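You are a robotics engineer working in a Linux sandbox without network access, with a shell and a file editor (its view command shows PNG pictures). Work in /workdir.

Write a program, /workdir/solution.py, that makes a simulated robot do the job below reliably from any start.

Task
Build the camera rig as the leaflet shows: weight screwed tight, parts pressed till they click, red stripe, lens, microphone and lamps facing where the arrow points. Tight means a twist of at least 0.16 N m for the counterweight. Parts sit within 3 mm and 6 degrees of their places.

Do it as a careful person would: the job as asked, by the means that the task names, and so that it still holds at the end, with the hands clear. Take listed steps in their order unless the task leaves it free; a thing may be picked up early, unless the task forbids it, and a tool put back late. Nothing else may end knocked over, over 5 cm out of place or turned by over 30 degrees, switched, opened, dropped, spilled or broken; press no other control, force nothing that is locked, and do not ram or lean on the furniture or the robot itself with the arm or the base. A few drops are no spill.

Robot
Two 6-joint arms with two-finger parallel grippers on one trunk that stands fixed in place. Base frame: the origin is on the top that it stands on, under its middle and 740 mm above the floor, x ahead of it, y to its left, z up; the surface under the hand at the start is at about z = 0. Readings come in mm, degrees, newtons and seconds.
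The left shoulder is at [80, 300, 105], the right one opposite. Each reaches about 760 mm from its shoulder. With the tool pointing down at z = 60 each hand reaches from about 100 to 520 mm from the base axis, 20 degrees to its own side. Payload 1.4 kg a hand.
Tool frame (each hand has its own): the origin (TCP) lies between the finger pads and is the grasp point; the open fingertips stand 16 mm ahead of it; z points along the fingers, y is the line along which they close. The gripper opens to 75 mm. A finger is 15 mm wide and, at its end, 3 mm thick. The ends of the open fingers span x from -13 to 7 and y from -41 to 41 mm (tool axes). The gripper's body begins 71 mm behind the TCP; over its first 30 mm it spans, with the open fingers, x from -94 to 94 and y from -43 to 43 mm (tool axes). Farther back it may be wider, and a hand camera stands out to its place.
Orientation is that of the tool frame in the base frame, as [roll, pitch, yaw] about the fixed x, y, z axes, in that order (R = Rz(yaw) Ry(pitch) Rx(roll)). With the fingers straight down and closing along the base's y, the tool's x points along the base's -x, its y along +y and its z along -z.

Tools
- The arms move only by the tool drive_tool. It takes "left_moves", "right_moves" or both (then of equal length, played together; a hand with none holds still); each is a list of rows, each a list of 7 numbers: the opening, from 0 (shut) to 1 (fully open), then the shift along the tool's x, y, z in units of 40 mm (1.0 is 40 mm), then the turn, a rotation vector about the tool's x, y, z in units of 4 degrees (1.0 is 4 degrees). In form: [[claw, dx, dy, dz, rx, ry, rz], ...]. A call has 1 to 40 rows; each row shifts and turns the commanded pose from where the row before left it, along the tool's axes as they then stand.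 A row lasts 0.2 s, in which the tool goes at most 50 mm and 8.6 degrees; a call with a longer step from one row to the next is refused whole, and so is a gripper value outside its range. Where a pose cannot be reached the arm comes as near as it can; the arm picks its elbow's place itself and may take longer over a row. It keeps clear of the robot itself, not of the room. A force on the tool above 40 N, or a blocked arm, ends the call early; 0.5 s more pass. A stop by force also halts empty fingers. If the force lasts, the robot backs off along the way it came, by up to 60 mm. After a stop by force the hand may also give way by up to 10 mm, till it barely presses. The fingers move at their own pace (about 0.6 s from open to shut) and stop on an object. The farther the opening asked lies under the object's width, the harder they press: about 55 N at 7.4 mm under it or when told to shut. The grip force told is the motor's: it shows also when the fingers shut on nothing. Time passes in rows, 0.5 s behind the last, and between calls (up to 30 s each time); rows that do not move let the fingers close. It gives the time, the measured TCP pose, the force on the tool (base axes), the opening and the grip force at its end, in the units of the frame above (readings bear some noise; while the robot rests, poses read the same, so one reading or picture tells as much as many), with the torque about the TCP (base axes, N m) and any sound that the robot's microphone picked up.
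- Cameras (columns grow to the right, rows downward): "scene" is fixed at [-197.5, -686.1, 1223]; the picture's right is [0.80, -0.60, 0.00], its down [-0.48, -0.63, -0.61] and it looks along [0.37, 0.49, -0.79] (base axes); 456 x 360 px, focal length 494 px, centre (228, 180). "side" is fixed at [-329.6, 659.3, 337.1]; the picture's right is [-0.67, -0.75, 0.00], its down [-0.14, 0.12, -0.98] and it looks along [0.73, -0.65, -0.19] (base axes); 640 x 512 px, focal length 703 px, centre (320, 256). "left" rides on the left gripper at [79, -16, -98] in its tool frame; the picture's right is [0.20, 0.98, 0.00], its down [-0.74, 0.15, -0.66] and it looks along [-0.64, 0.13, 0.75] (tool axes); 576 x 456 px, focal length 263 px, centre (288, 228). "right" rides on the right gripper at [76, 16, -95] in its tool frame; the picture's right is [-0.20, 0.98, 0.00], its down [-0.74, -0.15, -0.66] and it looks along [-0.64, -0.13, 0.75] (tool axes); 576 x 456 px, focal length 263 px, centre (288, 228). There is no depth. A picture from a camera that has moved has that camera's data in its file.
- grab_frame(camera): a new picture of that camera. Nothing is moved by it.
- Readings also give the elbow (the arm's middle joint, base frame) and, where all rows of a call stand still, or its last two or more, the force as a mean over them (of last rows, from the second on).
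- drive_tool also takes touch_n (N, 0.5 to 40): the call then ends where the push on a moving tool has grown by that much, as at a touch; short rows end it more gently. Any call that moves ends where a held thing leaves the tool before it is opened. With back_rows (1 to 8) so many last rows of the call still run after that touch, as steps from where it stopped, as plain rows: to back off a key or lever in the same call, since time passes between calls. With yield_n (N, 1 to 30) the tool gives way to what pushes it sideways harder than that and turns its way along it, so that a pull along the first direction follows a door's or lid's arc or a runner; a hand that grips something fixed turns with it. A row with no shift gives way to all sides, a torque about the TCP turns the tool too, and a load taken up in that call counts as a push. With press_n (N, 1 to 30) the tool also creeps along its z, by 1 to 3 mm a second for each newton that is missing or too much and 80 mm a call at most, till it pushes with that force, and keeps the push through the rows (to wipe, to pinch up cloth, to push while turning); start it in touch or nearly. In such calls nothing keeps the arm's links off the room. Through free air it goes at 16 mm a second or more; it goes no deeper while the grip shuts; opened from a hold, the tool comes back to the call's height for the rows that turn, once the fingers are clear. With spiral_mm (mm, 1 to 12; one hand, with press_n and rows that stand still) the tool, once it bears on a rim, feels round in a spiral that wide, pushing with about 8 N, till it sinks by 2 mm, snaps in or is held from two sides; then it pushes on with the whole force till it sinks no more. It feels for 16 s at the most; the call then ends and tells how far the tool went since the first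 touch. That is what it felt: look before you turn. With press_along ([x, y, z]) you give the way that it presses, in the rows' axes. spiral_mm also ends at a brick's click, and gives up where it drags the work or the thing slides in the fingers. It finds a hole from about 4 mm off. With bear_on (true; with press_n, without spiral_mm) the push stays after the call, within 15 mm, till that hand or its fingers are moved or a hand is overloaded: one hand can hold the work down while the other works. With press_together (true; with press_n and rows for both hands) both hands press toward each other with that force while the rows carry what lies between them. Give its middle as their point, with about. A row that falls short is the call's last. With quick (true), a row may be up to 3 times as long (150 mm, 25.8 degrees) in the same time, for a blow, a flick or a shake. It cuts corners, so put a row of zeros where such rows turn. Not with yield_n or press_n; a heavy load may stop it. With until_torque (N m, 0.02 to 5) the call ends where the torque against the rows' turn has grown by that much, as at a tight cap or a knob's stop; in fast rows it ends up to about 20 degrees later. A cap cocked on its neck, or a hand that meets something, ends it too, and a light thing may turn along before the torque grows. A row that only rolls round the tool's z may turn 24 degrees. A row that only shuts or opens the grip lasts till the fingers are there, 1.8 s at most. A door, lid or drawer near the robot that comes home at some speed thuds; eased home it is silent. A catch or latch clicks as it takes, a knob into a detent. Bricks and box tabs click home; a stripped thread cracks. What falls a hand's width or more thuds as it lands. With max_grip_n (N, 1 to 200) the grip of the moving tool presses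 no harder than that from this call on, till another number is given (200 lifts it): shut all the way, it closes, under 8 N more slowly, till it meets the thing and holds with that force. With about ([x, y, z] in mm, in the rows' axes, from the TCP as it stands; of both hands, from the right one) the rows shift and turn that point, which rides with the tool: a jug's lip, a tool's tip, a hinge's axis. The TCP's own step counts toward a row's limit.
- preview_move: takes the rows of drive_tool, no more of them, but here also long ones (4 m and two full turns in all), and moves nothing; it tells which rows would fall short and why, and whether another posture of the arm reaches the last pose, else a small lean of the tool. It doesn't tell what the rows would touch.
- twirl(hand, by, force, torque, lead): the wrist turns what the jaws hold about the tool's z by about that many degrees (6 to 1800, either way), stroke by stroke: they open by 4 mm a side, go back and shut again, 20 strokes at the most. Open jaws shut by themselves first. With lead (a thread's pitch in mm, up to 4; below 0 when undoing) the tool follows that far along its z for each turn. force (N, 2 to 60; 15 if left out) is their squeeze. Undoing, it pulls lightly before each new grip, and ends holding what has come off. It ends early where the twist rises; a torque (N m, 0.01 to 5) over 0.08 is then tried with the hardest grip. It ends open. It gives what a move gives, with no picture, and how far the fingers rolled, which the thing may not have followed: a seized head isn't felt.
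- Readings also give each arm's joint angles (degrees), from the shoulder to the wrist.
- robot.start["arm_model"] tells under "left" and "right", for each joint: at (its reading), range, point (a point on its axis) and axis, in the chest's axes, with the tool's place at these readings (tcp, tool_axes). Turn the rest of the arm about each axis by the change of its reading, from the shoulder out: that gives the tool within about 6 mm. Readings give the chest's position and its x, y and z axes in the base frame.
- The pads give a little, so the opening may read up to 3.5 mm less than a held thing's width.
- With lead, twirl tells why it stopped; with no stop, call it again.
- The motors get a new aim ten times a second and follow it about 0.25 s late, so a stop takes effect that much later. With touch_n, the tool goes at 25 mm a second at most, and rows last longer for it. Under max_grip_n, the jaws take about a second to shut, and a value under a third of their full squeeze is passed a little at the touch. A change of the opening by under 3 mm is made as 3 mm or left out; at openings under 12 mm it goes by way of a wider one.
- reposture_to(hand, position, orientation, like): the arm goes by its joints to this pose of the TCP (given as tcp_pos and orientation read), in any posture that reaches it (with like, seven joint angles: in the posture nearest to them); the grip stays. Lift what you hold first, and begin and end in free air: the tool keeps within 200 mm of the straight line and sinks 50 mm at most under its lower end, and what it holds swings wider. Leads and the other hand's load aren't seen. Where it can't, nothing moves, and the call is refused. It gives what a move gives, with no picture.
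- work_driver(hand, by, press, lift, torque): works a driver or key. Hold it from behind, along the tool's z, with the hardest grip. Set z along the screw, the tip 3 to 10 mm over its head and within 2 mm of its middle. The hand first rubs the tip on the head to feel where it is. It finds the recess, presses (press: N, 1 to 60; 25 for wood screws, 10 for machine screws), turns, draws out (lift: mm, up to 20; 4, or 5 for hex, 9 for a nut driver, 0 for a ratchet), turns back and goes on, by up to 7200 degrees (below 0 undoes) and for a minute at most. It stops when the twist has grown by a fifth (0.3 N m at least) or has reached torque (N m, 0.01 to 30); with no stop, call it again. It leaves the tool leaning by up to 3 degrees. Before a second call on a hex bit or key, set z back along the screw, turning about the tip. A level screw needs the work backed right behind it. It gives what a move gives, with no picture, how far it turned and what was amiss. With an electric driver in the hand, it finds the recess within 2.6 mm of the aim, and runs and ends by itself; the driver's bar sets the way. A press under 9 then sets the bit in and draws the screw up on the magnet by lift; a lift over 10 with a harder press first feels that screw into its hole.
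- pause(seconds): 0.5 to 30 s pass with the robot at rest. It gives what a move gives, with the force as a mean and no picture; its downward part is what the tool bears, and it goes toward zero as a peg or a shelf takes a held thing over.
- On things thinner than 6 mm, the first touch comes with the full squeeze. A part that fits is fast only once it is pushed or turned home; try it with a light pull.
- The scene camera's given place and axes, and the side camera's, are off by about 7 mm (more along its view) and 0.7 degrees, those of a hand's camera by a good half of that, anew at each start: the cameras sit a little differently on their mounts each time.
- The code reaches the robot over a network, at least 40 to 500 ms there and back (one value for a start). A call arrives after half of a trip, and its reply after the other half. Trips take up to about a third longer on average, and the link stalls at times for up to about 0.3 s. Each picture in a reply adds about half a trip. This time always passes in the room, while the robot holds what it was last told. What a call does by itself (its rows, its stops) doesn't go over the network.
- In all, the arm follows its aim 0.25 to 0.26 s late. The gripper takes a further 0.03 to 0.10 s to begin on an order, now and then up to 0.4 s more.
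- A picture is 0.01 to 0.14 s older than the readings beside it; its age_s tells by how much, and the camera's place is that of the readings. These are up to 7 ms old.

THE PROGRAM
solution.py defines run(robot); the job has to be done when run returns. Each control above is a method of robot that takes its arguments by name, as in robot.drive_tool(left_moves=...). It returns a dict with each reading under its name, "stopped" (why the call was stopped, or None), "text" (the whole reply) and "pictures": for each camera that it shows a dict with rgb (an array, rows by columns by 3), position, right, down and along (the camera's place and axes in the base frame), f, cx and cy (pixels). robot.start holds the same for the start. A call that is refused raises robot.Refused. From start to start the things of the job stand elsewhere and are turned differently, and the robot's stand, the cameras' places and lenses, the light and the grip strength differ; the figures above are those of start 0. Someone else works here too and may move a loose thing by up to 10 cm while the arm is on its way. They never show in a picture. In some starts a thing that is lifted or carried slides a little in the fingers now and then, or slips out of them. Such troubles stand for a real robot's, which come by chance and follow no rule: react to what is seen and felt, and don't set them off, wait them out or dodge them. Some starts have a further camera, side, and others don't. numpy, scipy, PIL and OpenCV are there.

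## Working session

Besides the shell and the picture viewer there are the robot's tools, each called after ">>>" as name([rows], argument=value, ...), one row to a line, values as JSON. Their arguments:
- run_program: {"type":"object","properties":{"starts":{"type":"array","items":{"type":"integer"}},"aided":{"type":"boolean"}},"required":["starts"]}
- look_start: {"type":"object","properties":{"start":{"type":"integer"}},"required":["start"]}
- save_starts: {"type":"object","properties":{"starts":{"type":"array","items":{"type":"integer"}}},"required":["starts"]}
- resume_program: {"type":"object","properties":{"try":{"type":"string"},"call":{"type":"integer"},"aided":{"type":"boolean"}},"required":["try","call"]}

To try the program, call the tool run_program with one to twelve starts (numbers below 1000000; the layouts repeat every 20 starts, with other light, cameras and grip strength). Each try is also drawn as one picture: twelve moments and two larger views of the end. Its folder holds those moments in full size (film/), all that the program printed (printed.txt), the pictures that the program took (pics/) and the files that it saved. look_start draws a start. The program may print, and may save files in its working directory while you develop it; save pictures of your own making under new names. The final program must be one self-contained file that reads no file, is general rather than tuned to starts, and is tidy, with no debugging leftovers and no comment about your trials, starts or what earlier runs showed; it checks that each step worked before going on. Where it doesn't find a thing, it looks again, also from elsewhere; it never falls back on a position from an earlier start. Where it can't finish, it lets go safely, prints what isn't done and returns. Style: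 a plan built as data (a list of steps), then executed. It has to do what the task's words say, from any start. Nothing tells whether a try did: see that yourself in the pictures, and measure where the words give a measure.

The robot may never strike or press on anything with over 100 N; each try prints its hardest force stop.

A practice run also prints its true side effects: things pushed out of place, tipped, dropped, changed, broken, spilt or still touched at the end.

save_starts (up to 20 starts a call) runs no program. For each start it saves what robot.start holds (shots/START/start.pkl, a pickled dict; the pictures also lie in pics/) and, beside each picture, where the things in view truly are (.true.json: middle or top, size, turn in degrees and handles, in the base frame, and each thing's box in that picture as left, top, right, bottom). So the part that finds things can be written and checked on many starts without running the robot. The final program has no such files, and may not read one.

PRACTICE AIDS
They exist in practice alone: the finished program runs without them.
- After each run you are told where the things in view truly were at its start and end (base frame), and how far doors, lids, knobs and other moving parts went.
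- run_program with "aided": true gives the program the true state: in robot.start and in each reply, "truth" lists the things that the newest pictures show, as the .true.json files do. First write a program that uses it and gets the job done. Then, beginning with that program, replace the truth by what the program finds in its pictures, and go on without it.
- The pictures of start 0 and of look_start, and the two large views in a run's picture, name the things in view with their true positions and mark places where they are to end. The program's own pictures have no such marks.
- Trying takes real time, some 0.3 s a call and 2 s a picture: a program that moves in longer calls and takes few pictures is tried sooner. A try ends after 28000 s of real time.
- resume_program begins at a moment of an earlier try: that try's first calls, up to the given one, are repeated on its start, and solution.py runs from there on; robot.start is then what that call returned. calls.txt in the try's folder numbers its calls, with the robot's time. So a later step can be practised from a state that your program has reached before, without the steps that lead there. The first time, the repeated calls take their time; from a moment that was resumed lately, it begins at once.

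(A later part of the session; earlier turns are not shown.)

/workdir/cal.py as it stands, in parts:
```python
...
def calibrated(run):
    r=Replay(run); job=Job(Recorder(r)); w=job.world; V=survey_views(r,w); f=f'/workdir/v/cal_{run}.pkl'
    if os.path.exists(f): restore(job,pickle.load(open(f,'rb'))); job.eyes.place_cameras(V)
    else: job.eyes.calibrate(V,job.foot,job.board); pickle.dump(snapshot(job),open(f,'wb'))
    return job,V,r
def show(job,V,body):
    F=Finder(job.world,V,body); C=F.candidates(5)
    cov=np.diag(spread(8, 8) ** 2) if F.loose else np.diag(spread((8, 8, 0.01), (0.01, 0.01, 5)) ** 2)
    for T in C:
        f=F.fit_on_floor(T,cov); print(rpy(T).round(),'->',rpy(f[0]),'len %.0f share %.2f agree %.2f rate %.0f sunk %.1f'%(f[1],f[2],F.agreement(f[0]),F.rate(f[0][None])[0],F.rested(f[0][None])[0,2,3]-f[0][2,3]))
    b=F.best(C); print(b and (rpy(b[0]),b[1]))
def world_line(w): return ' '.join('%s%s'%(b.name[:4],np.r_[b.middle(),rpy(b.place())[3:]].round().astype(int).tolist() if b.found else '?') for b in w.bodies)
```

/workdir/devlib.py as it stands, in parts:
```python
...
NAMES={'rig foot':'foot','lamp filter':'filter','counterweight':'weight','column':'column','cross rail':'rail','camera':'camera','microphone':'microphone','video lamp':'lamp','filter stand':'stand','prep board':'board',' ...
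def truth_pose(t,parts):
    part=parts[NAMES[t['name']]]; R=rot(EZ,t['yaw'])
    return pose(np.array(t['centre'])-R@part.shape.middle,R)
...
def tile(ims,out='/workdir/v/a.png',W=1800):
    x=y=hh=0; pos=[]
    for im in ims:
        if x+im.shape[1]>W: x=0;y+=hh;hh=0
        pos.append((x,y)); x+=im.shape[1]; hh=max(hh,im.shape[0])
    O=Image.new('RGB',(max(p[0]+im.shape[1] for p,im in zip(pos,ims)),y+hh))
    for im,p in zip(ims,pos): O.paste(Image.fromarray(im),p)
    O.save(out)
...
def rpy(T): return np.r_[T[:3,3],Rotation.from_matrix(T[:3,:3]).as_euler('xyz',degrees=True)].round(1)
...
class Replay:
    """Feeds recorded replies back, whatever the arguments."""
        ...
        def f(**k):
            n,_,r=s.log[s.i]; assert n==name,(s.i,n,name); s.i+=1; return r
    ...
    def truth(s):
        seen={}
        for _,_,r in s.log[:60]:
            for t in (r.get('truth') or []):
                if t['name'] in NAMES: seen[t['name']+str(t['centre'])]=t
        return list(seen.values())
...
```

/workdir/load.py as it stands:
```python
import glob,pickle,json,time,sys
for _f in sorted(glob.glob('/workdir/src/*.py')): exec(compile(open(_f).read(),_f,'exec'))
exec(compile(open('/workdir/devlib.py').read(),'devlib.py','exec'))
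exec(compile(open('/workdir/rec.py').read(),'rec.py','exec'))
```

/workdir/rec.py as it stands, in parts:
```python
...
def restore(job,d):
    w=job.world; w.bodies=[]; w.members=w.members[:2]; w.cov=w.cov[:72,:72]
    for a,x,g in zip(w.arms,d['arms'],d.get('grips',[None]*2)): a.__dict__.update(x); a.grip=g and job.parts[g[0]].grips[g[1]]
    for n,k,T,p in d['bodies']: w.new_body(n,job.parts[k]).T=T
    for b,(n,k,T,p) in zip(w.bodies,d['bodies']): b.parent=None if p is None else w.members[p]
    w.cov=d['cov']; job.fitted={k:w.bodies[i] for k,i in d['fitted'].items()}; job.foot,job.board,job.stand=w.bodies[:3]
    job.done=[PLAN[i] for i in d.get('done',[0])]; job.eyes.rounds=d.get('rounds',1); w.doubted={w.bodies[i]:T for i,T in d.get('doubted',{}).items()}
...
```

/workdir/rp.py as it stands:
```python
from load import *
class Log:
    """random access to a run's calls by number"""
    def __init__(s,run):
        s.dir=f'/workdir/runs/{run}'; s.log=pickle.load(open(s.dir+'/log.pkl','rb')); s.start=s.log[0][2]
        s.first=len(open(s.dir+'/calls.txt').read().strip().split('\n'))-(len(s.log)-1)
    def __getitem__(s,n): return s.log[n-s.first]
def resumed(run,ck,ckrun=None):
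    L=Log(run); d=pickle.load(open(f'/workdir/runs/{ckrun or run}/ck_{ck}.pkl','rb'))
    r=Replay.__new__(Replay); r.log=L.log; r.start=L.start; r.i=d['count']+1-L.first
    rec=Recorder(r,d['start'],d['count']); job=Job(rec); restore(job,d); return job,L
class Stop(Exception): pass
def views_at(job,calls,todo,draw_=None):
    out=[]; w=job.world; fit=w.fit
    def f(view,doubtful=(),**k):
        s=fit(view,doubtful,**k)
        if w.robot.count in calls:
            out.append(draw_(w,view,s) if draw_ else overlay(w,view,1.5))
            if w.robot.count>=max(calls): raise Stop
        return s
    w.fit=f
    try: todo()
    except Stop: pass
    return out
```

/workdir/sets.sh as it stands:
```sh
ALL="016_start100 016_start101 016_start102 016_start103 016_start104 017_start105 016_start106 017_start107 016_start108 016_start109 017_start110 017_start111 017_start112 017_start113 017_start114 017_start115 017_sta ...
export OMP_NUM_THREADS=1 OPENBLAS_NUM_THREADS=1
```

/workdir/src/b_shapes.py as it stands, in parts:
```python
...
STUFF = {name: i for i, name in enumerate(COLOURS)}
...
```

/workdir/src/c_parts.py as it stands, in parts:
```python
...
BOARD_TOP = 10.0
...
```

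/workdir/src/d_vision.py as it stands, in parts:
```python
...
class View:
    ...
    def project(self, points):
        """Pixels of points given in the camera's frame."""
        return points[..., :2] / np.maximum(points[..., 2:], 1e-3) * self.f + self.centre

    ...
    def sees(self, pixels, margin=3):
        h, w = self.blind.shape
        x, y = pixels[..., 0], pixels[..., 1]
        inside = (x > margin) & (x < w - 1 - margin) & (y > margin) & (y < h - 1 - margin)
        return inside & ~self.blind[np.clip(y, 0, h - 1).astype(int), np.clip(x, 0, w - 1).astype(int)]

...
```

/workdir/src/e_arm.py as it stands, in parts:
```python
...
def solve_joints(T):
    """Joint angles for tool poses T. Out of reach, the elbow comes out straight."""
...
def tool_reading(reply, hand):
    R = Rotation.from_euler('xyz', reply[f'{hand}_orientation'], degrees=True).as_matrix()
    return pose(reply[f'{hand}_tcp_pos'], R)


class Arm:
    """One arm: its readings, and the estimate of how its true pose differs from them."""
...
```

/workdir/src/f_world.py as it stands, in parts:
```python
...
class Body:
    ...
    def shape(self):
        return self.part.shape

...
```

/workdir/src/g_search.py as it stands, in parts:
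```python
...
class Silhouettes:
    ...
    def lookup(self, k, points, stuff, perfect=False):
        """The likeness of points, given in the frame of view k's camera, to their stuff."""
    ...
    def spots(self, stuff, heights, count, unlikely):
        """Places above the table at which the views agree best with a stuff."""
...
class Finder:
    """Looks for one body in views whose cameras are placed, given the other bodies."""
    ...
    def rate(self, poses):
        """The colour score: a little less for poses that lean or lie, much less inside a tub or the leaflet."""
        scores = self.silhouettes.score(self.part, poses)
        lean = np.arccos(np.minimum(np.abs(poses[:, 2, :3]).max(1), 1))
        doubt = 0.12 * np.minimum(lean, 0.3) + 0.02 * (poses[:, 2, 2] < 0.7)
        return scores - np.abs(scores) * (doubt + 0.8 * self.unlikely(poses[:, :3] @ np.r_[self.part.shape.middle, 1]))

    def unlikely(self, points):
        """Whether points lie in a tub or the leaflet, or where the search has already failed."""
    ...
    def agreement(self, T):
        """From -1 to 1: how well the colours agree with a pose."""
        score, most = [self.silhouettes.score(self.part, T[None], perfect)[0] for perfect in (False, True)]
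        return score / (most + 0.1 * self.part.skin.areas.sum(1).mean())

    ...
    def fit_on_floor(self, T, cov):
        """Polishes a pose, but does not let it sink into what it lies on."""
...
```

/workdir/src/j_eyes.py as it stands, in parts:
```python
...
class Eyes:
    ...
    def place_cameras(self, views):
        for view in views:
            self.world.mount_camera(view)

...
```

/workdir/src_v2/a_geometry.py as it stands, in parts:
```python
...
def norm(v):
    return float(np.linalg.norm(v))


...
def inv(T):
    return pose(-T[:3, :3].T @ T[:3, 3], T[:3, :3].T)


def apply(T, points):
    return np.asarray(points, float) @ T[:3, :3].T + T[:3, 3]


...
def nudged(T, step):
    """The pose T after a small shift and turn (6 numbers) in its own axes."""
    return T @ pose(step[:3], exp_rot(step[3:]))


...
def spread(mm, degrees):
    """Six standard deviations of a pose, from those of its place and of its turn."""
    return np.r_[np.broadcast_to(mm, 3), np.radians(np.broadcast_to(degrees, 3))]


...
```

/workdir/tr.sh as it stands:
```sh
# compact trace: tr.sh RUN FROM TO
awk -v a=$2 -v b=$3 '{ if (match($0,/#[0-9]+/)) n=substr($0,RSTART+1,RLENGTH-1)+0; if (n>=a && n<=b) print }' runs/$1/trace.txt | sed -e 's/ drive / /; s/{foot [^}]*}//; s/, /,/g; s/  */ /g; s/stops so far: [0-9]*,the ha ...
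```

```bash
cd /workdir; cat t24.py; bash tr.sh 015_start2 884 893 200; bash tr.sh 015_start2 1186 1193 330; cat v/t34.txt
```

```text
from rp import *
def at_check(run,n,P=None):
    """job restored just before the check that takes picture n"""
    L=Log(run); C=pickle.load(open(L.dir+'/checks.pkl','rb'))
    d,arms,bodies=[c for c in C if c[0]['count']<n][-1]
    st=L.start if L.first==0 else pickle.load(open(sorted(glob.glob(L.dir+'/ck_*.pkl'))[0],'rb'))['start']
    r=Replay.__new__(Replay); r.log=L.log; r.start=st; r.i=d['count']+1-L.first
    job=Job(Recorder(r,st,d['count'])); restore(job,d); w=job.world
    return job,[w.arms[a] for a in arms],[w.bodies[b] for b in bodies]
if __name__=='__main__':
    ims=[]
    for n in map(int,sys.argv[2:]):
        job,arms,bodies=at_check(sys.argv[1],n); w=job.world
        vs=[job.eyes.view(a) for a in arms]; v=vs[min(len(vs)-1,n-(w.robot.count-len(vs))-1)]
        ims.append(overlay(w,v,1.5))
    tile(ims,W=1730)
 #884 r 2 [301.4,-168.9,260.5] F [-3.3,-3.0,5.6] o 22.8  {filt 304 -169 222 y-89 t0} 
 #885 r 2 [301.0,-168.6,260.1] F [-3.0,-2.1,9.1] o 22.8  {filt 304 -169 222 y-89 t0} 
 #886 r 2 [301.6,-169.0,258.9] F [-3.2,-2.3,7.9] o 22.8  {filt 304 -169 222 y-89 t0} 
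 #887 r 2 [301.8,-168.5,257.1] F [-3.3,-0.3,11.7] o 22.8  {filt 304 -169 222 y-89 t1} 
 #888 r 4 [301.9,-169.5,260.9] F [-1.5,-0.9,0.1] o 22.8  {filt 304 -169 222 y-89 t0} 
 #889 r 1 [300.0,-169.6,259.7] F [-0.64,0.08,-0.09] o 30.9  {filt 304 -169 222 y-89 t0} 
 #890 r 4 [302.4,-169.1,279.8] F [-0.8,-1.0,-3.2] o 30.9  {filt 304 -169 222 y-89 t0} 
 #891 r 4 [302.3,-169.5,316.5] F [-1.0,-1.0,-4.7] o 30.9  {filt 304 -169 222 y-89 t0} 
 #892 look r boar:66/1.00 filt:59/0.78 came:38/0.82 lamp:106/1.00 micr:72/0.97
 #893 look l filt:25/1.00 came:51/0.61 lamp:34/0.96 micr:103/0.77
 #893 look r boar:66/1.00 filt:59/0.79 came:38/0.82 lamp:106/1.00 micr:72/0.96
 #893 look l filt:23/1.00 came:51/0.61 lamp:34/0.96 micr:103/0.77
 CHECK foot moved [0.1,0.0,-0.0,-0.0,-0.0,0.2] est [321.5,-53.4,27.3,-0.7,0.1,-87.7] true [323.0,-54.0,28.0] y -88.0 t 0
SETBACK #893 Setback('the first filter did not stay at its seat')
RECOVER #893 ['filter']
 #1186 look l boar:29/1.00 lamp:23/0.16 micr:87/0.76
 #1186 look r boar:88/0.98 filt:114/0.84 came:55/0.41 lamp:162/0.20 micr:88/0.22 | dfilt [-0.0,-0.0,-0.0,0.0,-0.0,0.0]
 #1186 look l boar:29/1.00 filt:47/0.88 lamp:23/0.15 micr:89/0.77 | dfilt [-0.1,0.7,-0.4,0.5,0.1,-0.0]
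 CHECK filter moved [-0.1,-1.9,-0.8,-3.3,0.1,0.0] est [292.8,-168.3,266.7,-6.0,-0.3,-89.2] true [295.0,-172.0,276.0] y -89.0 t 4
 LEG line_up filter right grip 1 tilt 47 cost 4.2 last #1186
 #1187 l 25 [236.8,498.4,234.0] F [1.1,0.7,-0.4] o 0.0  {filt 292 -169 222 y-89 t10} 
 #1188 r 4 [292.5,-172.8,317.2] F [5.1,1.6,4.7] o 22.8 right hand out of reach,approached as far as the arm can: row 1 (row 1: joint 4 at its end (1 is at the shoulder); short by 10.0 mm and 0.0 degrees) |  {filt 294 -174 277 y-89 t4} 
 #1189 r 4 [292.6,-173.6,318.8] F [2.9,1.8,1.4] o 22.8 right hand out of reach,approached as far as the arm can: row 1 (row 1: joint 4 at its end (1 is at the shoulder); short by 10.0 mm and 0.0 degrees) |  {filt 294 -174 279 y-89 t4} 
 #1190 r 4 [292.4,-175.1,320.8] F [2.4,-0.6,0.4] o 22.8 right hand out of reach,approached as far as the arm can: row 1 (row 1: joint 4 at its end (1 is at the shoulder); short by 9.0 mm and 0.0 degrees) |  {filt 293 -175 281 y-89 t4} 
SETBACK #1190 Setback('the right arm did not get where it was sent')
RECOVER #1190 []
 #1191 r 37 [292.2,-175.9,322.8] F [0.3,-0.1,-4.9] o 22.8 right hand out of reach,approached as far as the arm can: row 1 (row 1: joint 4 at its end (1 is at the shoulder); short by 6.0 mm and 1.0 degrees) |  {filt 293 -176 283 y-89 t4} 
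 #1192 r 37 [292.2,-176.2,324.4] F [0.3,-0.8,-3.6] o 22.8 right hand out of reach,approached as far as the arm can: row 1 (row 1: joint 4 at its end (1 is at the shoulder); short by 6.0 mm and 1.0 degrees) |  {filt 293 -176 285 y-89 t4} 
 #1193 r 37 [292.1,-176.7,325.4] F [0.3,0.8,-0.2] o 22.8 right hand out of reach,approached as far as the arm can: row 1 (row 1: joint 4 at its end (1 is at the shoulder); short by 6.0 mm and 1.0 degrees) |  {filt 293 -176 285 y-89 t4} 
SETBACK #1193 Setback('the right arm did not get where it was sent')
RECOVER #1193 []
016_start100 2 foot:1.1 boar:0.1 stand:MISSING
016_start103 12 foot:1.6 boar:1.1 stand:MISSING
016_start101 11 foot:1.4 boar:1.1 stand:MISSING
016_start104 12 foot:1.0 boar:0.8 stand:MISSING
016_start102 12 foot:1.0 boar:0.5 stand:MISSING
017_start105 12 foot:2.2 boar:2.2 stand:MISSING
016_start106 12 foot:1.0 boar:1.2 stand:MISSING
017_start107 12 foot:1.0 boar:0.5 stand:MISSING
016_start109 13 foot:1.0 boar:0.2 stand:MISSING
016_start108 13 foot:1.3 boar:0.7 stand:MISSING
017_start110 12 foot:1.1 boar:0.8 stand:MISSING
017_start111 12 foot:2.3 boar:1.4 stand:MISSING
017_start112 12 foot:1.3 boar:0.3 stand:MISSING
```

```bash
cd /workdir; cat rp.py | head -30; cat > t35.py <<'E'
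from t24 import *
L=Log('015_start2'); a=Arm('right',L.start)
for n in (1183,1184,1185,1187,1188,1189,1190,1191):
    name,k,r=L.log[n]
    if name!='drive_tool': continue
    R=tool_reading(r,'right'); print(n,list(k),r['right_joint angles'],solve_joints(inv(a.given_base)@R).round(1))
    if 'right_moves' in k and n>1187:
        T=P
        for row in k['right_moves'][:4]:
            T=nudged(T,np.r_[np.array(row[1:4])*40,np.radians(np.array(row[4:])*4)]); print('    ',T[:3,3].round(1),solve_joints(inv(a.given_base)@T).round(1))
    P=R
print(L.log[1188][2]['text'][-700:])
E
python t35.py; python t24.py 015_start2 892 893
```

```text
from load import *
class Log:
    """random access to a run's calls by number"""
    def __init__(s,run):
        s.dir=f'/workdir/runs/{run}'; s.log=pickle.load(open(s.dir+'/log.pkl','rb')); s.start=s.log[0][2]
        s.first=len(open(s.dir+'/calls.txt').read().strip().split('\n'))-(len(s.log)-1)
    def __getitem__(s,n): return s.log[n-s.first]
def resumed(run,ck,ckrun=None):
    L=Log(run); d=pickle.load(open(f'/workdir/runs/{ckrun or run}/ck_{ck}.pkl','rb'))
    r=Replay.__new__(Replay); r.log=L.log; r.start=L.start; r.i=d['count']+1-L.first
    rec=Recorder(r,d['start'],d['count']); job=Job(rec); restore(job,d); return job,L
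class Stop(Exception): pass
def views_at(job,calls,todo,draw_=None):
    out=[]; w=job.world; fit=w.fit
    def f(view,doubtful=(),**k):
        s=fit(view,doubtful,**k)
        if w.robot.count in calls:
            out.append(draw_(w,view,s) if draw_ else overlay(w,view,1.5))
            if w.robot.count>=max(calls): raise Stop
        return s
    w.fit=f
    try: todo()
    except Stop: pass
    return out
1183 ['right_moves'] [39.8, -11.2, 0.0, 74.7, 81.9, 115.1, 29.2] [ 39.9 -11.1  61.   95.7  25.1  29.3]
1184 ['right_moves'] [40.0, -9.9, 0.0, 72.4, 83.8, 115.4, 29.8] [ 39.9 -10.   58.8  97.4  25.4  29.8]
1187 ['left_moves'] [40.0, -9.9, 0.0, 72.4, 84.1, 115.4, 29.8] [40.  -9.9 58.7 97.8 25.4 29.8]
1188 ['right_moves'] [40.1, -9.9, 0.0, 71.9, 84.5, 115.6, 29.8] [40.  -9.9 58.2 98.2 25.5 29.8]
     [ 294.1 -173.9  327.9] [ 39.8  -8.5  54.2 100.1  25.8  29.3]
     [ 295.5 -173.   336.5] [40.7 -8.9 53.3 99.4 27.3 29.3]
     [ 296.6 -172.2  345.4] [41.5 -9.3 52.4 98.7 28.7 29.4]
     [ 297.1 -171.8  349.9] [41.9 -9.5 51.9 98.3 29.4 29.4]
1189 ['right_moves'] [39.9, -9.6, 0.0, 71.1, 85.1, 115.7, 29.7] [40.  -9.6 57.5 98.7 25.7 29.7]
     [ 293.6 -174.6  329. ] [ 39.8  -8.5  53.9 100.4  26.   29.3]
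     [ 295.2 -173.4  337.2] [40.7 -8.9 53.1 99.5 27.3 29.3]
     [ 296.5 -172.3  345.6] [41.5 -9.3 52.4 98.7 28.7 29.4]
     [ 297.1 -171.8  349.8] [41.9 -9.5 52.  98.2 29.4 29.4]
1190 ['right_moves'] [39.7, -9.8, 0.0, 71.0, 85.0, 115.5, 29.4] [39.7 -9.9 57.4 98.6 25.5 29.4]
     [ 293.7 -175.2  330.3] [ 39.8  -8.2  53.3 100.8  26.1  29.3]
     [ 295.2 -173.8  337.8] [40.7 -8.7 52.8 99.8 27.4 29.3]
     [ 296.5 -172.4  345.7] [41.5 -9.3 52.3 98.7 28.8 29.4]
     [ 297.1 -171.8  349.7] [41.9 -9.6 52.1 98.2 29.5 29.4]
1191 ['right_moves'] [39.1, -9.6, 0.0, 70.0, 85.5, 114.8, 29.0] [39.1 -9.6 56.4 99.2 24.8 29. ]
     [ 291.7 -173.4  329.2] [ 38.9  -8.7  53.7 100.5  23.7  29.8]
     [ 289.9 -165.2  331.4] [38.4 -9.5 54.2 99.1 20.6 31.7]
     [ 286.6 -152.9  336.3] [ 37.6 -10.8  54.9  96.9  16.   34.6]
     [ 282.7 -140.7  342.8] [ 36.8 -12.1  55.6  94.6  11.2  37.5]
, 95.3, 69.1, 89.4, 2.4]
left_elbow: [26.0, 260.9, 359.0]
right_tcp_pos: [292.5, -172.8, 317.2]
right_orientation: [-177.1, 41.1, -176.5]
right_contact_force: [5.1, 1.6, 4.7]
right_moment: [-0.02, -0.16, 0.07]
right_opening: 22.8
right_grip_force: 56.6
right_joint angles: [40.1, -9.9, 0.0, 71.9, 84.5, 115.6, 29.8]
right_elbow: [41.2, -316.1, 365.0]
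right hand out of reach, approached as far as the arm can: row 1 (row 1: joint 4 at its end (1 is at the shoulder); short by 10.0 mm and 0.0 degrees)
right joints allow a turn about the tool's z of: [90.0, -20.0]
chest position: [-0.1, -0.1, 105.2]
chest axes: [[1.0, 0.0, 0.0], [0.0, 1.0, 0.0], [0.0, 0.0, 1.0]]
stops so far: 1, the hardest at 41 N
```

View /workdir/v/a.png

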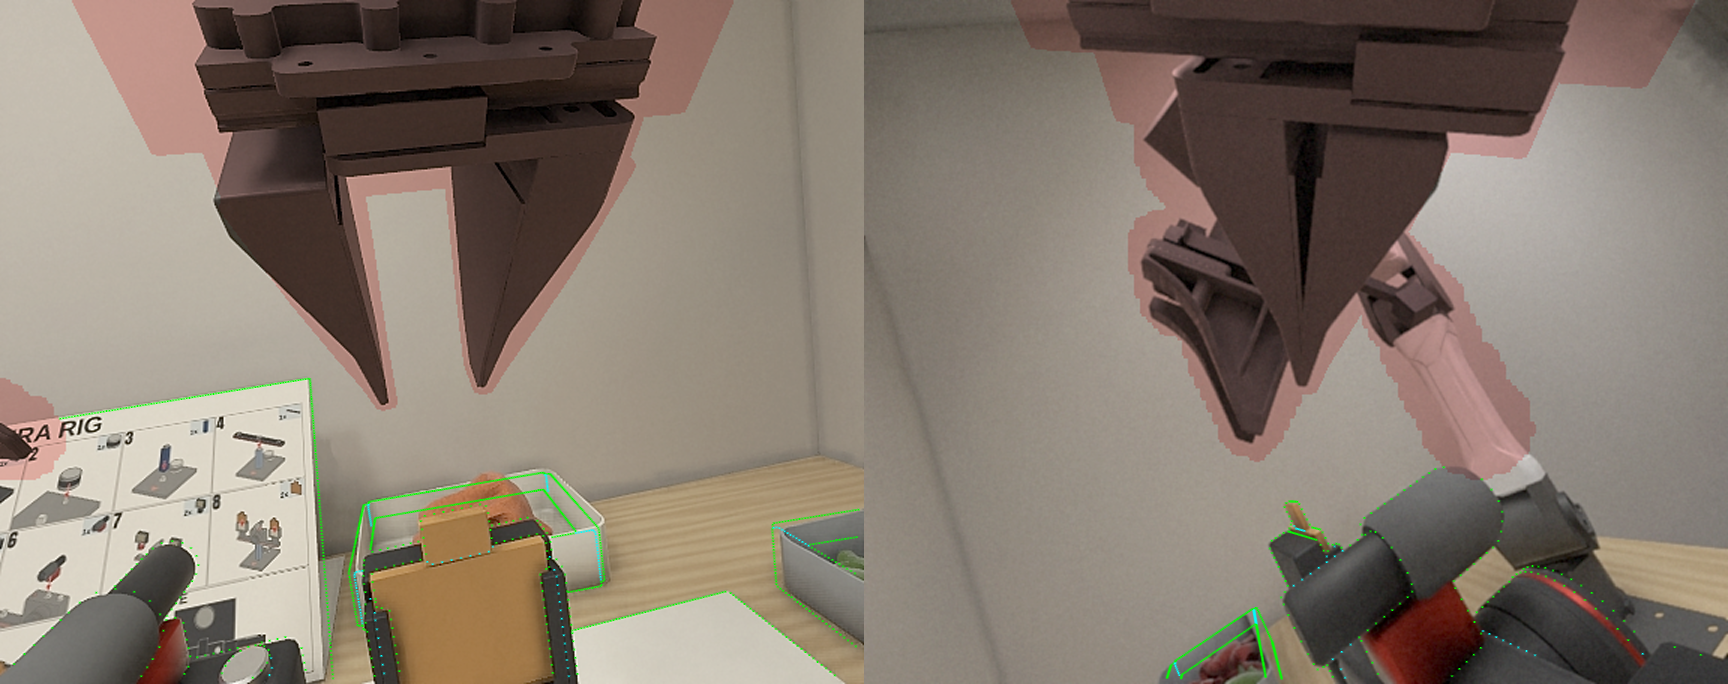

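```bash
cd /workdir; . ./sets.sh; cat v/t34.txt | tail -12 | awk '{printf "%s %s %s; ",$1,$3,$4}'; echo; cat > t36.py <<'E'
"""diagnose: run kind  (world = the run's checkpoint after find)"""
from cal import *
def after_find(run):
    job,V,r=calibrated(run); d=pickle.load(open(f'runs/{run}/ck_40.pkl','rb')); restore(job,d); job.eyes.place_cameras(V); return job,V,r
if __name__=='__main__':
  for run,kind in zip(sys.argv[1::2],sys.argv[2::2]):
    job,V,r=after_find(run); w=job.world; print(run,kind)
    b=[b for b in w.bodies if b.name==kind][-1]; b.T=None
    F=Finder(w,V,b)
    for t in r.truth():
        if NAMES[t['name']]==kind:
            T=truth_pose(t,job.parts); f=F.fit_on_floor(T,np.diag(spread(8,8)**2))
            print(' truth',t['centre'],t['yaw'],t['tilt'],'rate %.0f agree %.2f'%(F.rate(T[None])[0],F.agreement(T)),'->',rpy(f[0]),'len %.0f share %.2f agree %.2f rate %.0f'%(f[1],f[2],F.agreement(f[0]),F.rate(f[0][None])[0]))
    show(job,V,b)
E
python t36.py 016_start100 column 016_start100 lamp 016_start101 lamp 016_start106 lamp 016_start108 weight
```

```text
017_start115 foot:1.0 boar:0.4; 017_start113 foot:1.0 boar:1.0; 017_start116 foot![0, -5,; 017_start114 foot:1.7 boar:1.4; 017_start117 foot:1.1 boar:0.7; 017_start118 foot![-5, -7,; 007_start3 foot:1.0 boar:0.7; 017_start119 foot:1.0 boar:0.5; 008_start1 foot:2.4 boar:2.2; 007_start0 foot:1.2 boar:0.8; 015_start1 foot:2.5 boar:2.2; 015_start2 foot:1.4 boar:0.4; 
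016_start100 column
 truth [268.0, 70.0, 65.0] -90.0 0 rate 7831 agree 0.49 -> [267.9  70.1   8.9  -0.1   0.1 -90.2] len 367 share 0.95 agree 0.48 rate 7786
[ 390.  419.  110. -180.    0.  -66.] -> [400.5 420.9 110.  178.4  -2.1 -62. ] len 182 share 0.22 agree 0.37 rate 847 sunk -0.0
[ 380.  437.  110.  180.   -0. -137.] -> [ 371.   440.   123.1 -172.5   -6.5 -139. ] len 235 share 0.27 agree 0.22 rate 660 sunk -13.5
[ 400.  438.  110. -180.    0. -108.] -> [ 403.8  444.1  108.2  175.    -0.3 -101.6] len 195 share 0.22 agree 0.37 rate 704 sunk 1.7
[ 370.  420.  108. -164.   -5. -140.] -> [ 369.7  417.   113.  -175.9   -5.4 -136.3] len 233 share 0.32 agree 0.10 rate 311 sunk -3.0
None
016_start100 lamp
 truth [438.0, -295.0, 58.0] -94.0 0 rate 18982 agree 0.69 -> [ 438.1 -295.8   10.5    0.1   -0.3  -94.2] len 502 share 0.98 agree 0.70 rate 19135
 truth [470.0, -402.0, 58.0] 50.0 0 rate -3024 agree -6.90 -> [ 470.4 -402.9   11.    -0.4   -0.1   50.1] len 306 share 0.90 agree -7.13 rate -3130
[635.  -2.  14.  49. -29. 103.] -> [630.6  -3.9  17.1  46.6 -25.3 101.9] len 161 share 0.22 agree 0.29 rate 369 sunk -4.0
[664.  16.  14.  56. -17.  73.] -> [658.   13.9  16.5  59.4 -18.4  77.6] len 141 share 0.28 agree 0.33 rate 2634 sunk -2.5
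[742.  16.  98. 176.  -6. -80.] -> [730.3  23.4 104.4 179.9  -7.6 -77.6] len 133 share 0.26 agree 0.28 rate 2089 sunk -5.4
[673.  15.  14.  54. -25. 101.] -> [668.2  17.   13.7  54.6 -28.2 100.2] len 165 share 0.30 agree 0.32 rate 2441 sunk 0.7
[ 717.  -39.   65.  126.   49. -106.] -> [ 711.3  -35.6   61.9  114.3   46.2 -115.8] len 152 share 0.28 agree 0.29 rate 2133 sunk -6.1
None
016_start101 lamp
 truth [391.0, -220.0, 58.0] 176.0 0 rate -1934 agree -4.41 -> [ 392.3 -220.1   10.4   -0.3    0.1  176.3] len 267 share 0.96 agree -4.05 rate -1779
 truth [438.0, -300.0, 58.0] -86.0 0 rate 16207 agree 0.57 -> [ 439.4 -301.1   10.2   -0.1   -0.3  -86.2] len 473 share 0.98 agree 0.62 rate 17518
[657.  72.  11.  43. -13. 122.] -> [653.   72.9   9.9  40.4 -17.5 120.1] len 48 share 0.08 agree 0.40 rate 2490 sunk 1.2
[731. 128.   4.   4. -17. 110.] -> [728.3 130.4   8.2   4.2 -10.1 109.7] len 115 share 0.36 agree 0.37 rate 2226 sunk -5.5
[696.  73.   9.  26.  20. 102.] -> [700.   69.3   7.4  18.4  25.7  99.3] len 96 share 0.26 agree 0.28 rate 1757 sunk 1.0
[672.  87.   4.   3. -17. 125.] -> [674.5  85.8   5.3   5.  -21.  121.8] len 62 share 0.08 agree 0.34 rate 2117 sunk -0.1
[739.  81.   8.  13.  30. 117.] -> [729.7  82.7   7.2  11.4  25.3 115.3] len 110 share 0.27 agree 0.34 rate 2139 sunk 0.0
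None
016_start106 lamp
 truth [596.0, -272.0, 14.0] 84.0 92 rate -4185 agree -0.86 -> [ 600.6 -269.9    0.8   -1.7   -4.    89.3] len 163 share 0.05 agree -0.71 rate -7923
 truth [400.0, -261.0, 58.0] -128.0 0 rate 25550 agree 0.64 -> [ 399.9 -262.3   10.8    0.1   -0.  -127.9] len 510 share 0.97 agree 0.69 rate 27604
[ 355. -409.   34.  -57.  -87.  145.] -> [ 348.4 -411.8   35.8  -54.2  -78.4  149.5] len 259 share 0.30 agree 0.12 rate 2574 sunk -5.6
[ 348. -525.   35.   74.   85.  157.] -> [ 349.8 -525.2   35.1  -74.7   84.5    9.1] len 192 share 0.25 agree 0.28 rate 5945 sunk -0.9
[ 352. -376.   34.  -71.  -86.  164.] -> [ 350.4 -373.3   30.7  -64.6  -76.   159.1] len 206 share 0.23 agree 0.10 rate 2260 sunk 0.3
[ 347. -552.   47. -137.   80.  -56.] -> [ 342.8 -552.1   52.5 -135.1   72.8  -58.4] len 209 share 0.26 agree 0.12 rate 2228 sunk 1.0
[ 514. -513.   31.   86.  -45. -170.] -> [ 514.  -516.3   30.4   86.6  -45.5 -166.7] len 133 share 0.30 agree 0.48 rate 569 sunk 1.5
None
016_start108 weight
 truth [268.0, -20.0, 26.0] -90.0 0 rate 6443 agree 0.40 -> [268.1 -19.8   9.6  -0.3   0.  -88.7] len 333 share 0.92 agree 0.41 rate 6542
[ 411. -111.   24.   -4.   37.  149.] -> [ 413.  -109.6   27.2   -7.6   34.7  149.5] len 275 share 0.19 agree 0.18 rate 3329 sunk -3.9
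[ 395. -114.   47. -134.   27. -134.] -> [ 395.1 -110.9   47.4 -134.5   29.8 -134.3] len 239 share 0.24 agree 0.23 rate 3350 sunk -0.1
[ 423. -126.   31.   33.   61. -160.] -> [ 434.9 -128.2   31.9   41.3   66.7 -155.2] len 167 share 0.44 agree 0.20 rate 1416 sunk -0.0
[ 428.  -99.   29.   10.   53. -174.] -> [ 440.1 -106.8   30.3   13.5   59.1 -169.1] len 190 share 0.36 agree 0.18 rate 1472 sunk -0.0
[ 408. -138.   29.   -4.   54.  142.] -> [ 408.9 -136.8   28.4   -6.4   55.1  141.3] len 257 share 0.14 agree 0.14 rate 2653 sunk 0.9
None
```

```bash
cd /workdir; . ./sets.sh; cat > t37.py <<'E'
from t36 import *
import matplotlib
E
cat > t37.py <<'E'
from t36 import *
ims=[]
for run,kind in zip(sys.argv[1::2],sys.argv[2::2]):
    job,V,r=after_find(run); w=job.world
    b=[b for b in w.bodies if b.name==kind][-1]; b.T=None
    F=Finder(w,V,b); S=F.silhouettes; part=b.part
    sp=np.array(S.spots(part.skin.main,np.linspace(6, BOARD_TOP + 0.8 * part.shape.high[2], 4),50,F.unlikely))
    print(run,kind,list(STUFF)[part.skin.main],len(sp),[ (t['centre'],np.linalg.norm(sp-t['centre'][:2],axis=1).min().round(),np.linalg.norm(sp-t['centre'][:2],axis=1).argmin()) for t in r.truth() if NAMES[t['name']]==kind])
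    print(world_line(w)[100:330])
    grid = np.mgrid[110:690:4, -720:720:4].astype(np.float32).transpose(1, 2, 0)
    votes=np.max([sum(S.lookup(k, apply(inv(c), np.concatenate([grid, np.full_like(grid[..., :1], h)], -1)), part.skin.main).astype(float) for k,c in enumerate(S.cameras)) for h in np.linspace(6, BOARD_TOP + 0.8 * part.shape.high[2], 4)],0)
    im=np.clip(128+votes[...,None]*[.8,.8,.8],0,255).astype(np.uint8); im[F.unlikely(np.pad(grid,((0,0),(0,0),(0,1)))),2]=255
    im=cv2.resize(im,None,fx=2,fy=2,interpolation=cv2.INTER_NEAREST)
    for p in sp: cv2.circle(im,(int((p[1]+720)/2),int((p[0]-110)/2)),2,(255,0,0),-1)
    for t in r.truth():
        if NAMES[t['name']]==kind: p=t['centre']; cv2.circle(im,(int((p[1]+720)/2),int((p[0]-110)/2)),9,(0,255,0),1)
    ims.append(im[::-1,::-1].copy())
tile(ims,W=1440)
E
python t37.py 016_start100 column 016_start100 lamp 016_start101 lamp 016_start106 lamp 016_start108 weight
```

```text
016_start100 column blue 41 [([268.0, 70.0, 65.0], np.float64(10.0), np.int64(0))]
61, 49, 0, 0, 90] filt[273, -361, 49, 0, 0, 90] leaf[606, 168, 132, 0, 0, -91] tub[434, 474, 31, 0, 0, -89] tub[652, -242, 31, 0, 0, 94] tub[433, -645, 31, 0, 0, 92] tub? colu? rail[527, -205, 14, 0, 0, -87] came[191, 154, 45, -4,
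016_start100 lamp black 50 [([438.0, -295.0, 58.0], np.float64(12.0), np.int64(0)), ([470.0, -402.0, 58.0], np.float64(76.0), np.int64(5))]
61, 49, 0, 0, 90] filt[273, -361, 49, 0, 0, 90] leaf[606, 168, 132, 0, 0, -91] tub[434, 474, 31, 0, 0, -89] tub[652, -242, 31, 0, 0, 94] tub[433, -645, 31, 0, 0, 92] tub? colu? rail[527, -205, 14, 0, 0, -87] came[191, 154, 45, -4,
016_start101 lamp black 50 [([391.0, -220.0, 58.0], np.float64(72.0), np.int64(1)), ([438.0, -300.0, 58.0], np.float64(16.0), np.int64(0))]
1, 49, 0, 0, -90] filt[323, -261, 49, 0, 0, -90] leaf[596, 250, 132, 0, 0, -87] tub[435, 576, 31, 0, 0, -90] tub[432, -545, 31, 0, 0, -91] tub[660, -100, 31, 0, 0, -98] tub[738, -135, 31, 0, 0, 67] colu[270, 171, 65, 0, 0, 89] rai
016_start106 lamp black 50 [([596.0, -272.0, 14.0], np.float64(129.0), np.int64(22)), ([400.0, -261.0, 58.0], np.float64(13.0), np.int64(2))]
, 49, 0, 0, 90] filt[275, -221, 49, 0, 0, 90] leaf[602, 305, 132, 0, 0, -88] tub[431, -493, 31, 0, 0, 90] tub[432, 622, 31, 0, 0, -92] tub[649, -103, 31, 0, 0, -88] tub[711, 32, 31, 0, 0, -19] colu[269, 209, 65, 0, 0, 0] rail[456,
016_start108 weight black 50 [([268.0, -20.0, 26.0], np.float64(206.0), np.int64(19))]
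160, 49, 0, 0, -90] filt[323, -160, 49, 0, 0, -90] leaf[608, 369, 132, 0, 0, -92] tub[432, -442, 31, 0, 0, -91] tub[658, -32, 31, 0, 0, -90] tub[431, 680, 31, 0, 0, -90] tub? colu[268, 271, 65, 0, 0, -178] rail[456, 167, 24, 0, 0,
```

View /workdir/v/a.png

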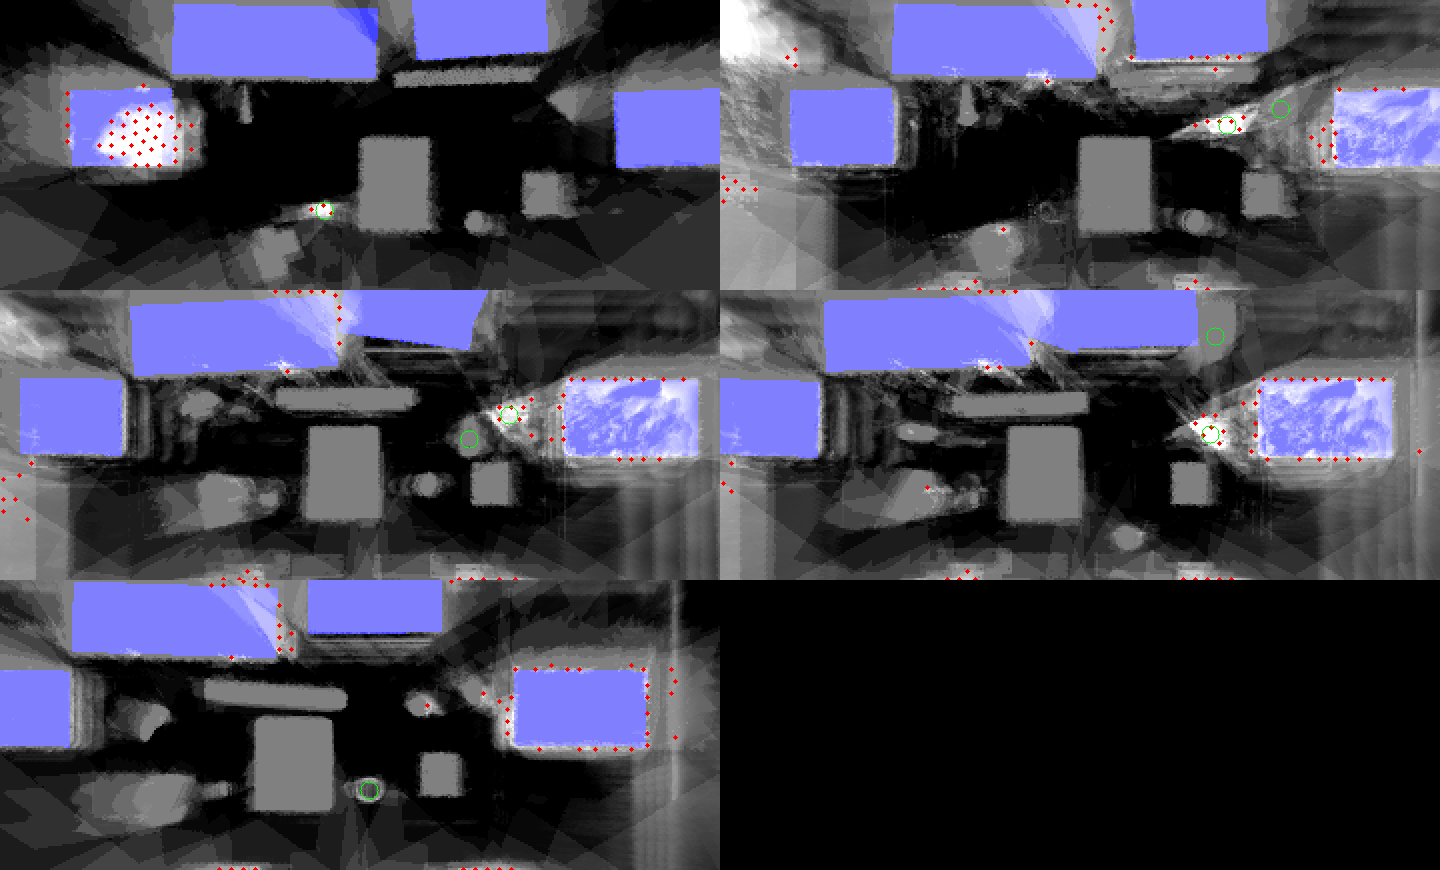

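```bash
cd /workdir; . ./sets.sh; grep -h "116\|118" v/t34.txt; cat > t38.py <<'E'
from t36 import *
seen={}
for run in ('016_start104','017_start114','016_start106','017_start112','017_start118'):
    r=Replay(run)
    for _,_,rep in r.log:
        for t in rep.get('truth') or []:
            if 'tub' in t['name'] or 'leaf' in t['name']: seen[t['name']]={k:v for k,v in t.items() if k in('centre','size','yaw','top')}
print(seen)
ims=[]
for run,p in (('016_start106',(596,-272,14)),('017_start112',(602,-403,14)),('017_start118',(596,-511,35)),('016_start109',(544,-349,14))):
    job,V,r=calibrated(run); n=0
    for v in V:
        c=apply(inv(v.T),p); px=v.project(c)
        if c[2]>0 and v.sees(px) and n<7:
            n+=1; ims.append(cv2.resize(cv2.getRectSubPix(v.rgb,(120,120),tuple(map(float,px))),None,fx=2,fy=2,interpolation=cv2.INTER_CUBIC))
    ims+=[np.zeros((240,240,3),np.uint8)]*(7-n)
tile(ims,W=1680)
E
python t38.py
```

```text
017_start116 10 foot![0, -5, -1, 0, 0] boar![-1, -4, 0, 0, 0] stand:MISSING
017_start118 16 foot![-5, -7, -1, 0, 0] boar![-5, -7, 0, 0, 0] stand:MISSING
{'camera rig leaflet': {'centre': [632.0, 55.0, 133.0], 'size': [420.0, 193.0, 265.0], 'yaw': -90.0}, 'towel tub': {'centre': [433.0, 375.0, 30.0], 'size': [220.0, 166.0, 60.0], 'yaw': -90.0}, 'laundry tub': {'centre': [646.0, -325.0, 35.0], 'size': [280.0, 166.0, 70.0], 'yaw': -90.0}, 'napkin tub': {'centre': [433.0, -745.0, 30.0], 'size': [280.0, 166.0, 60.0], 'yaw': -90.0}}
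```

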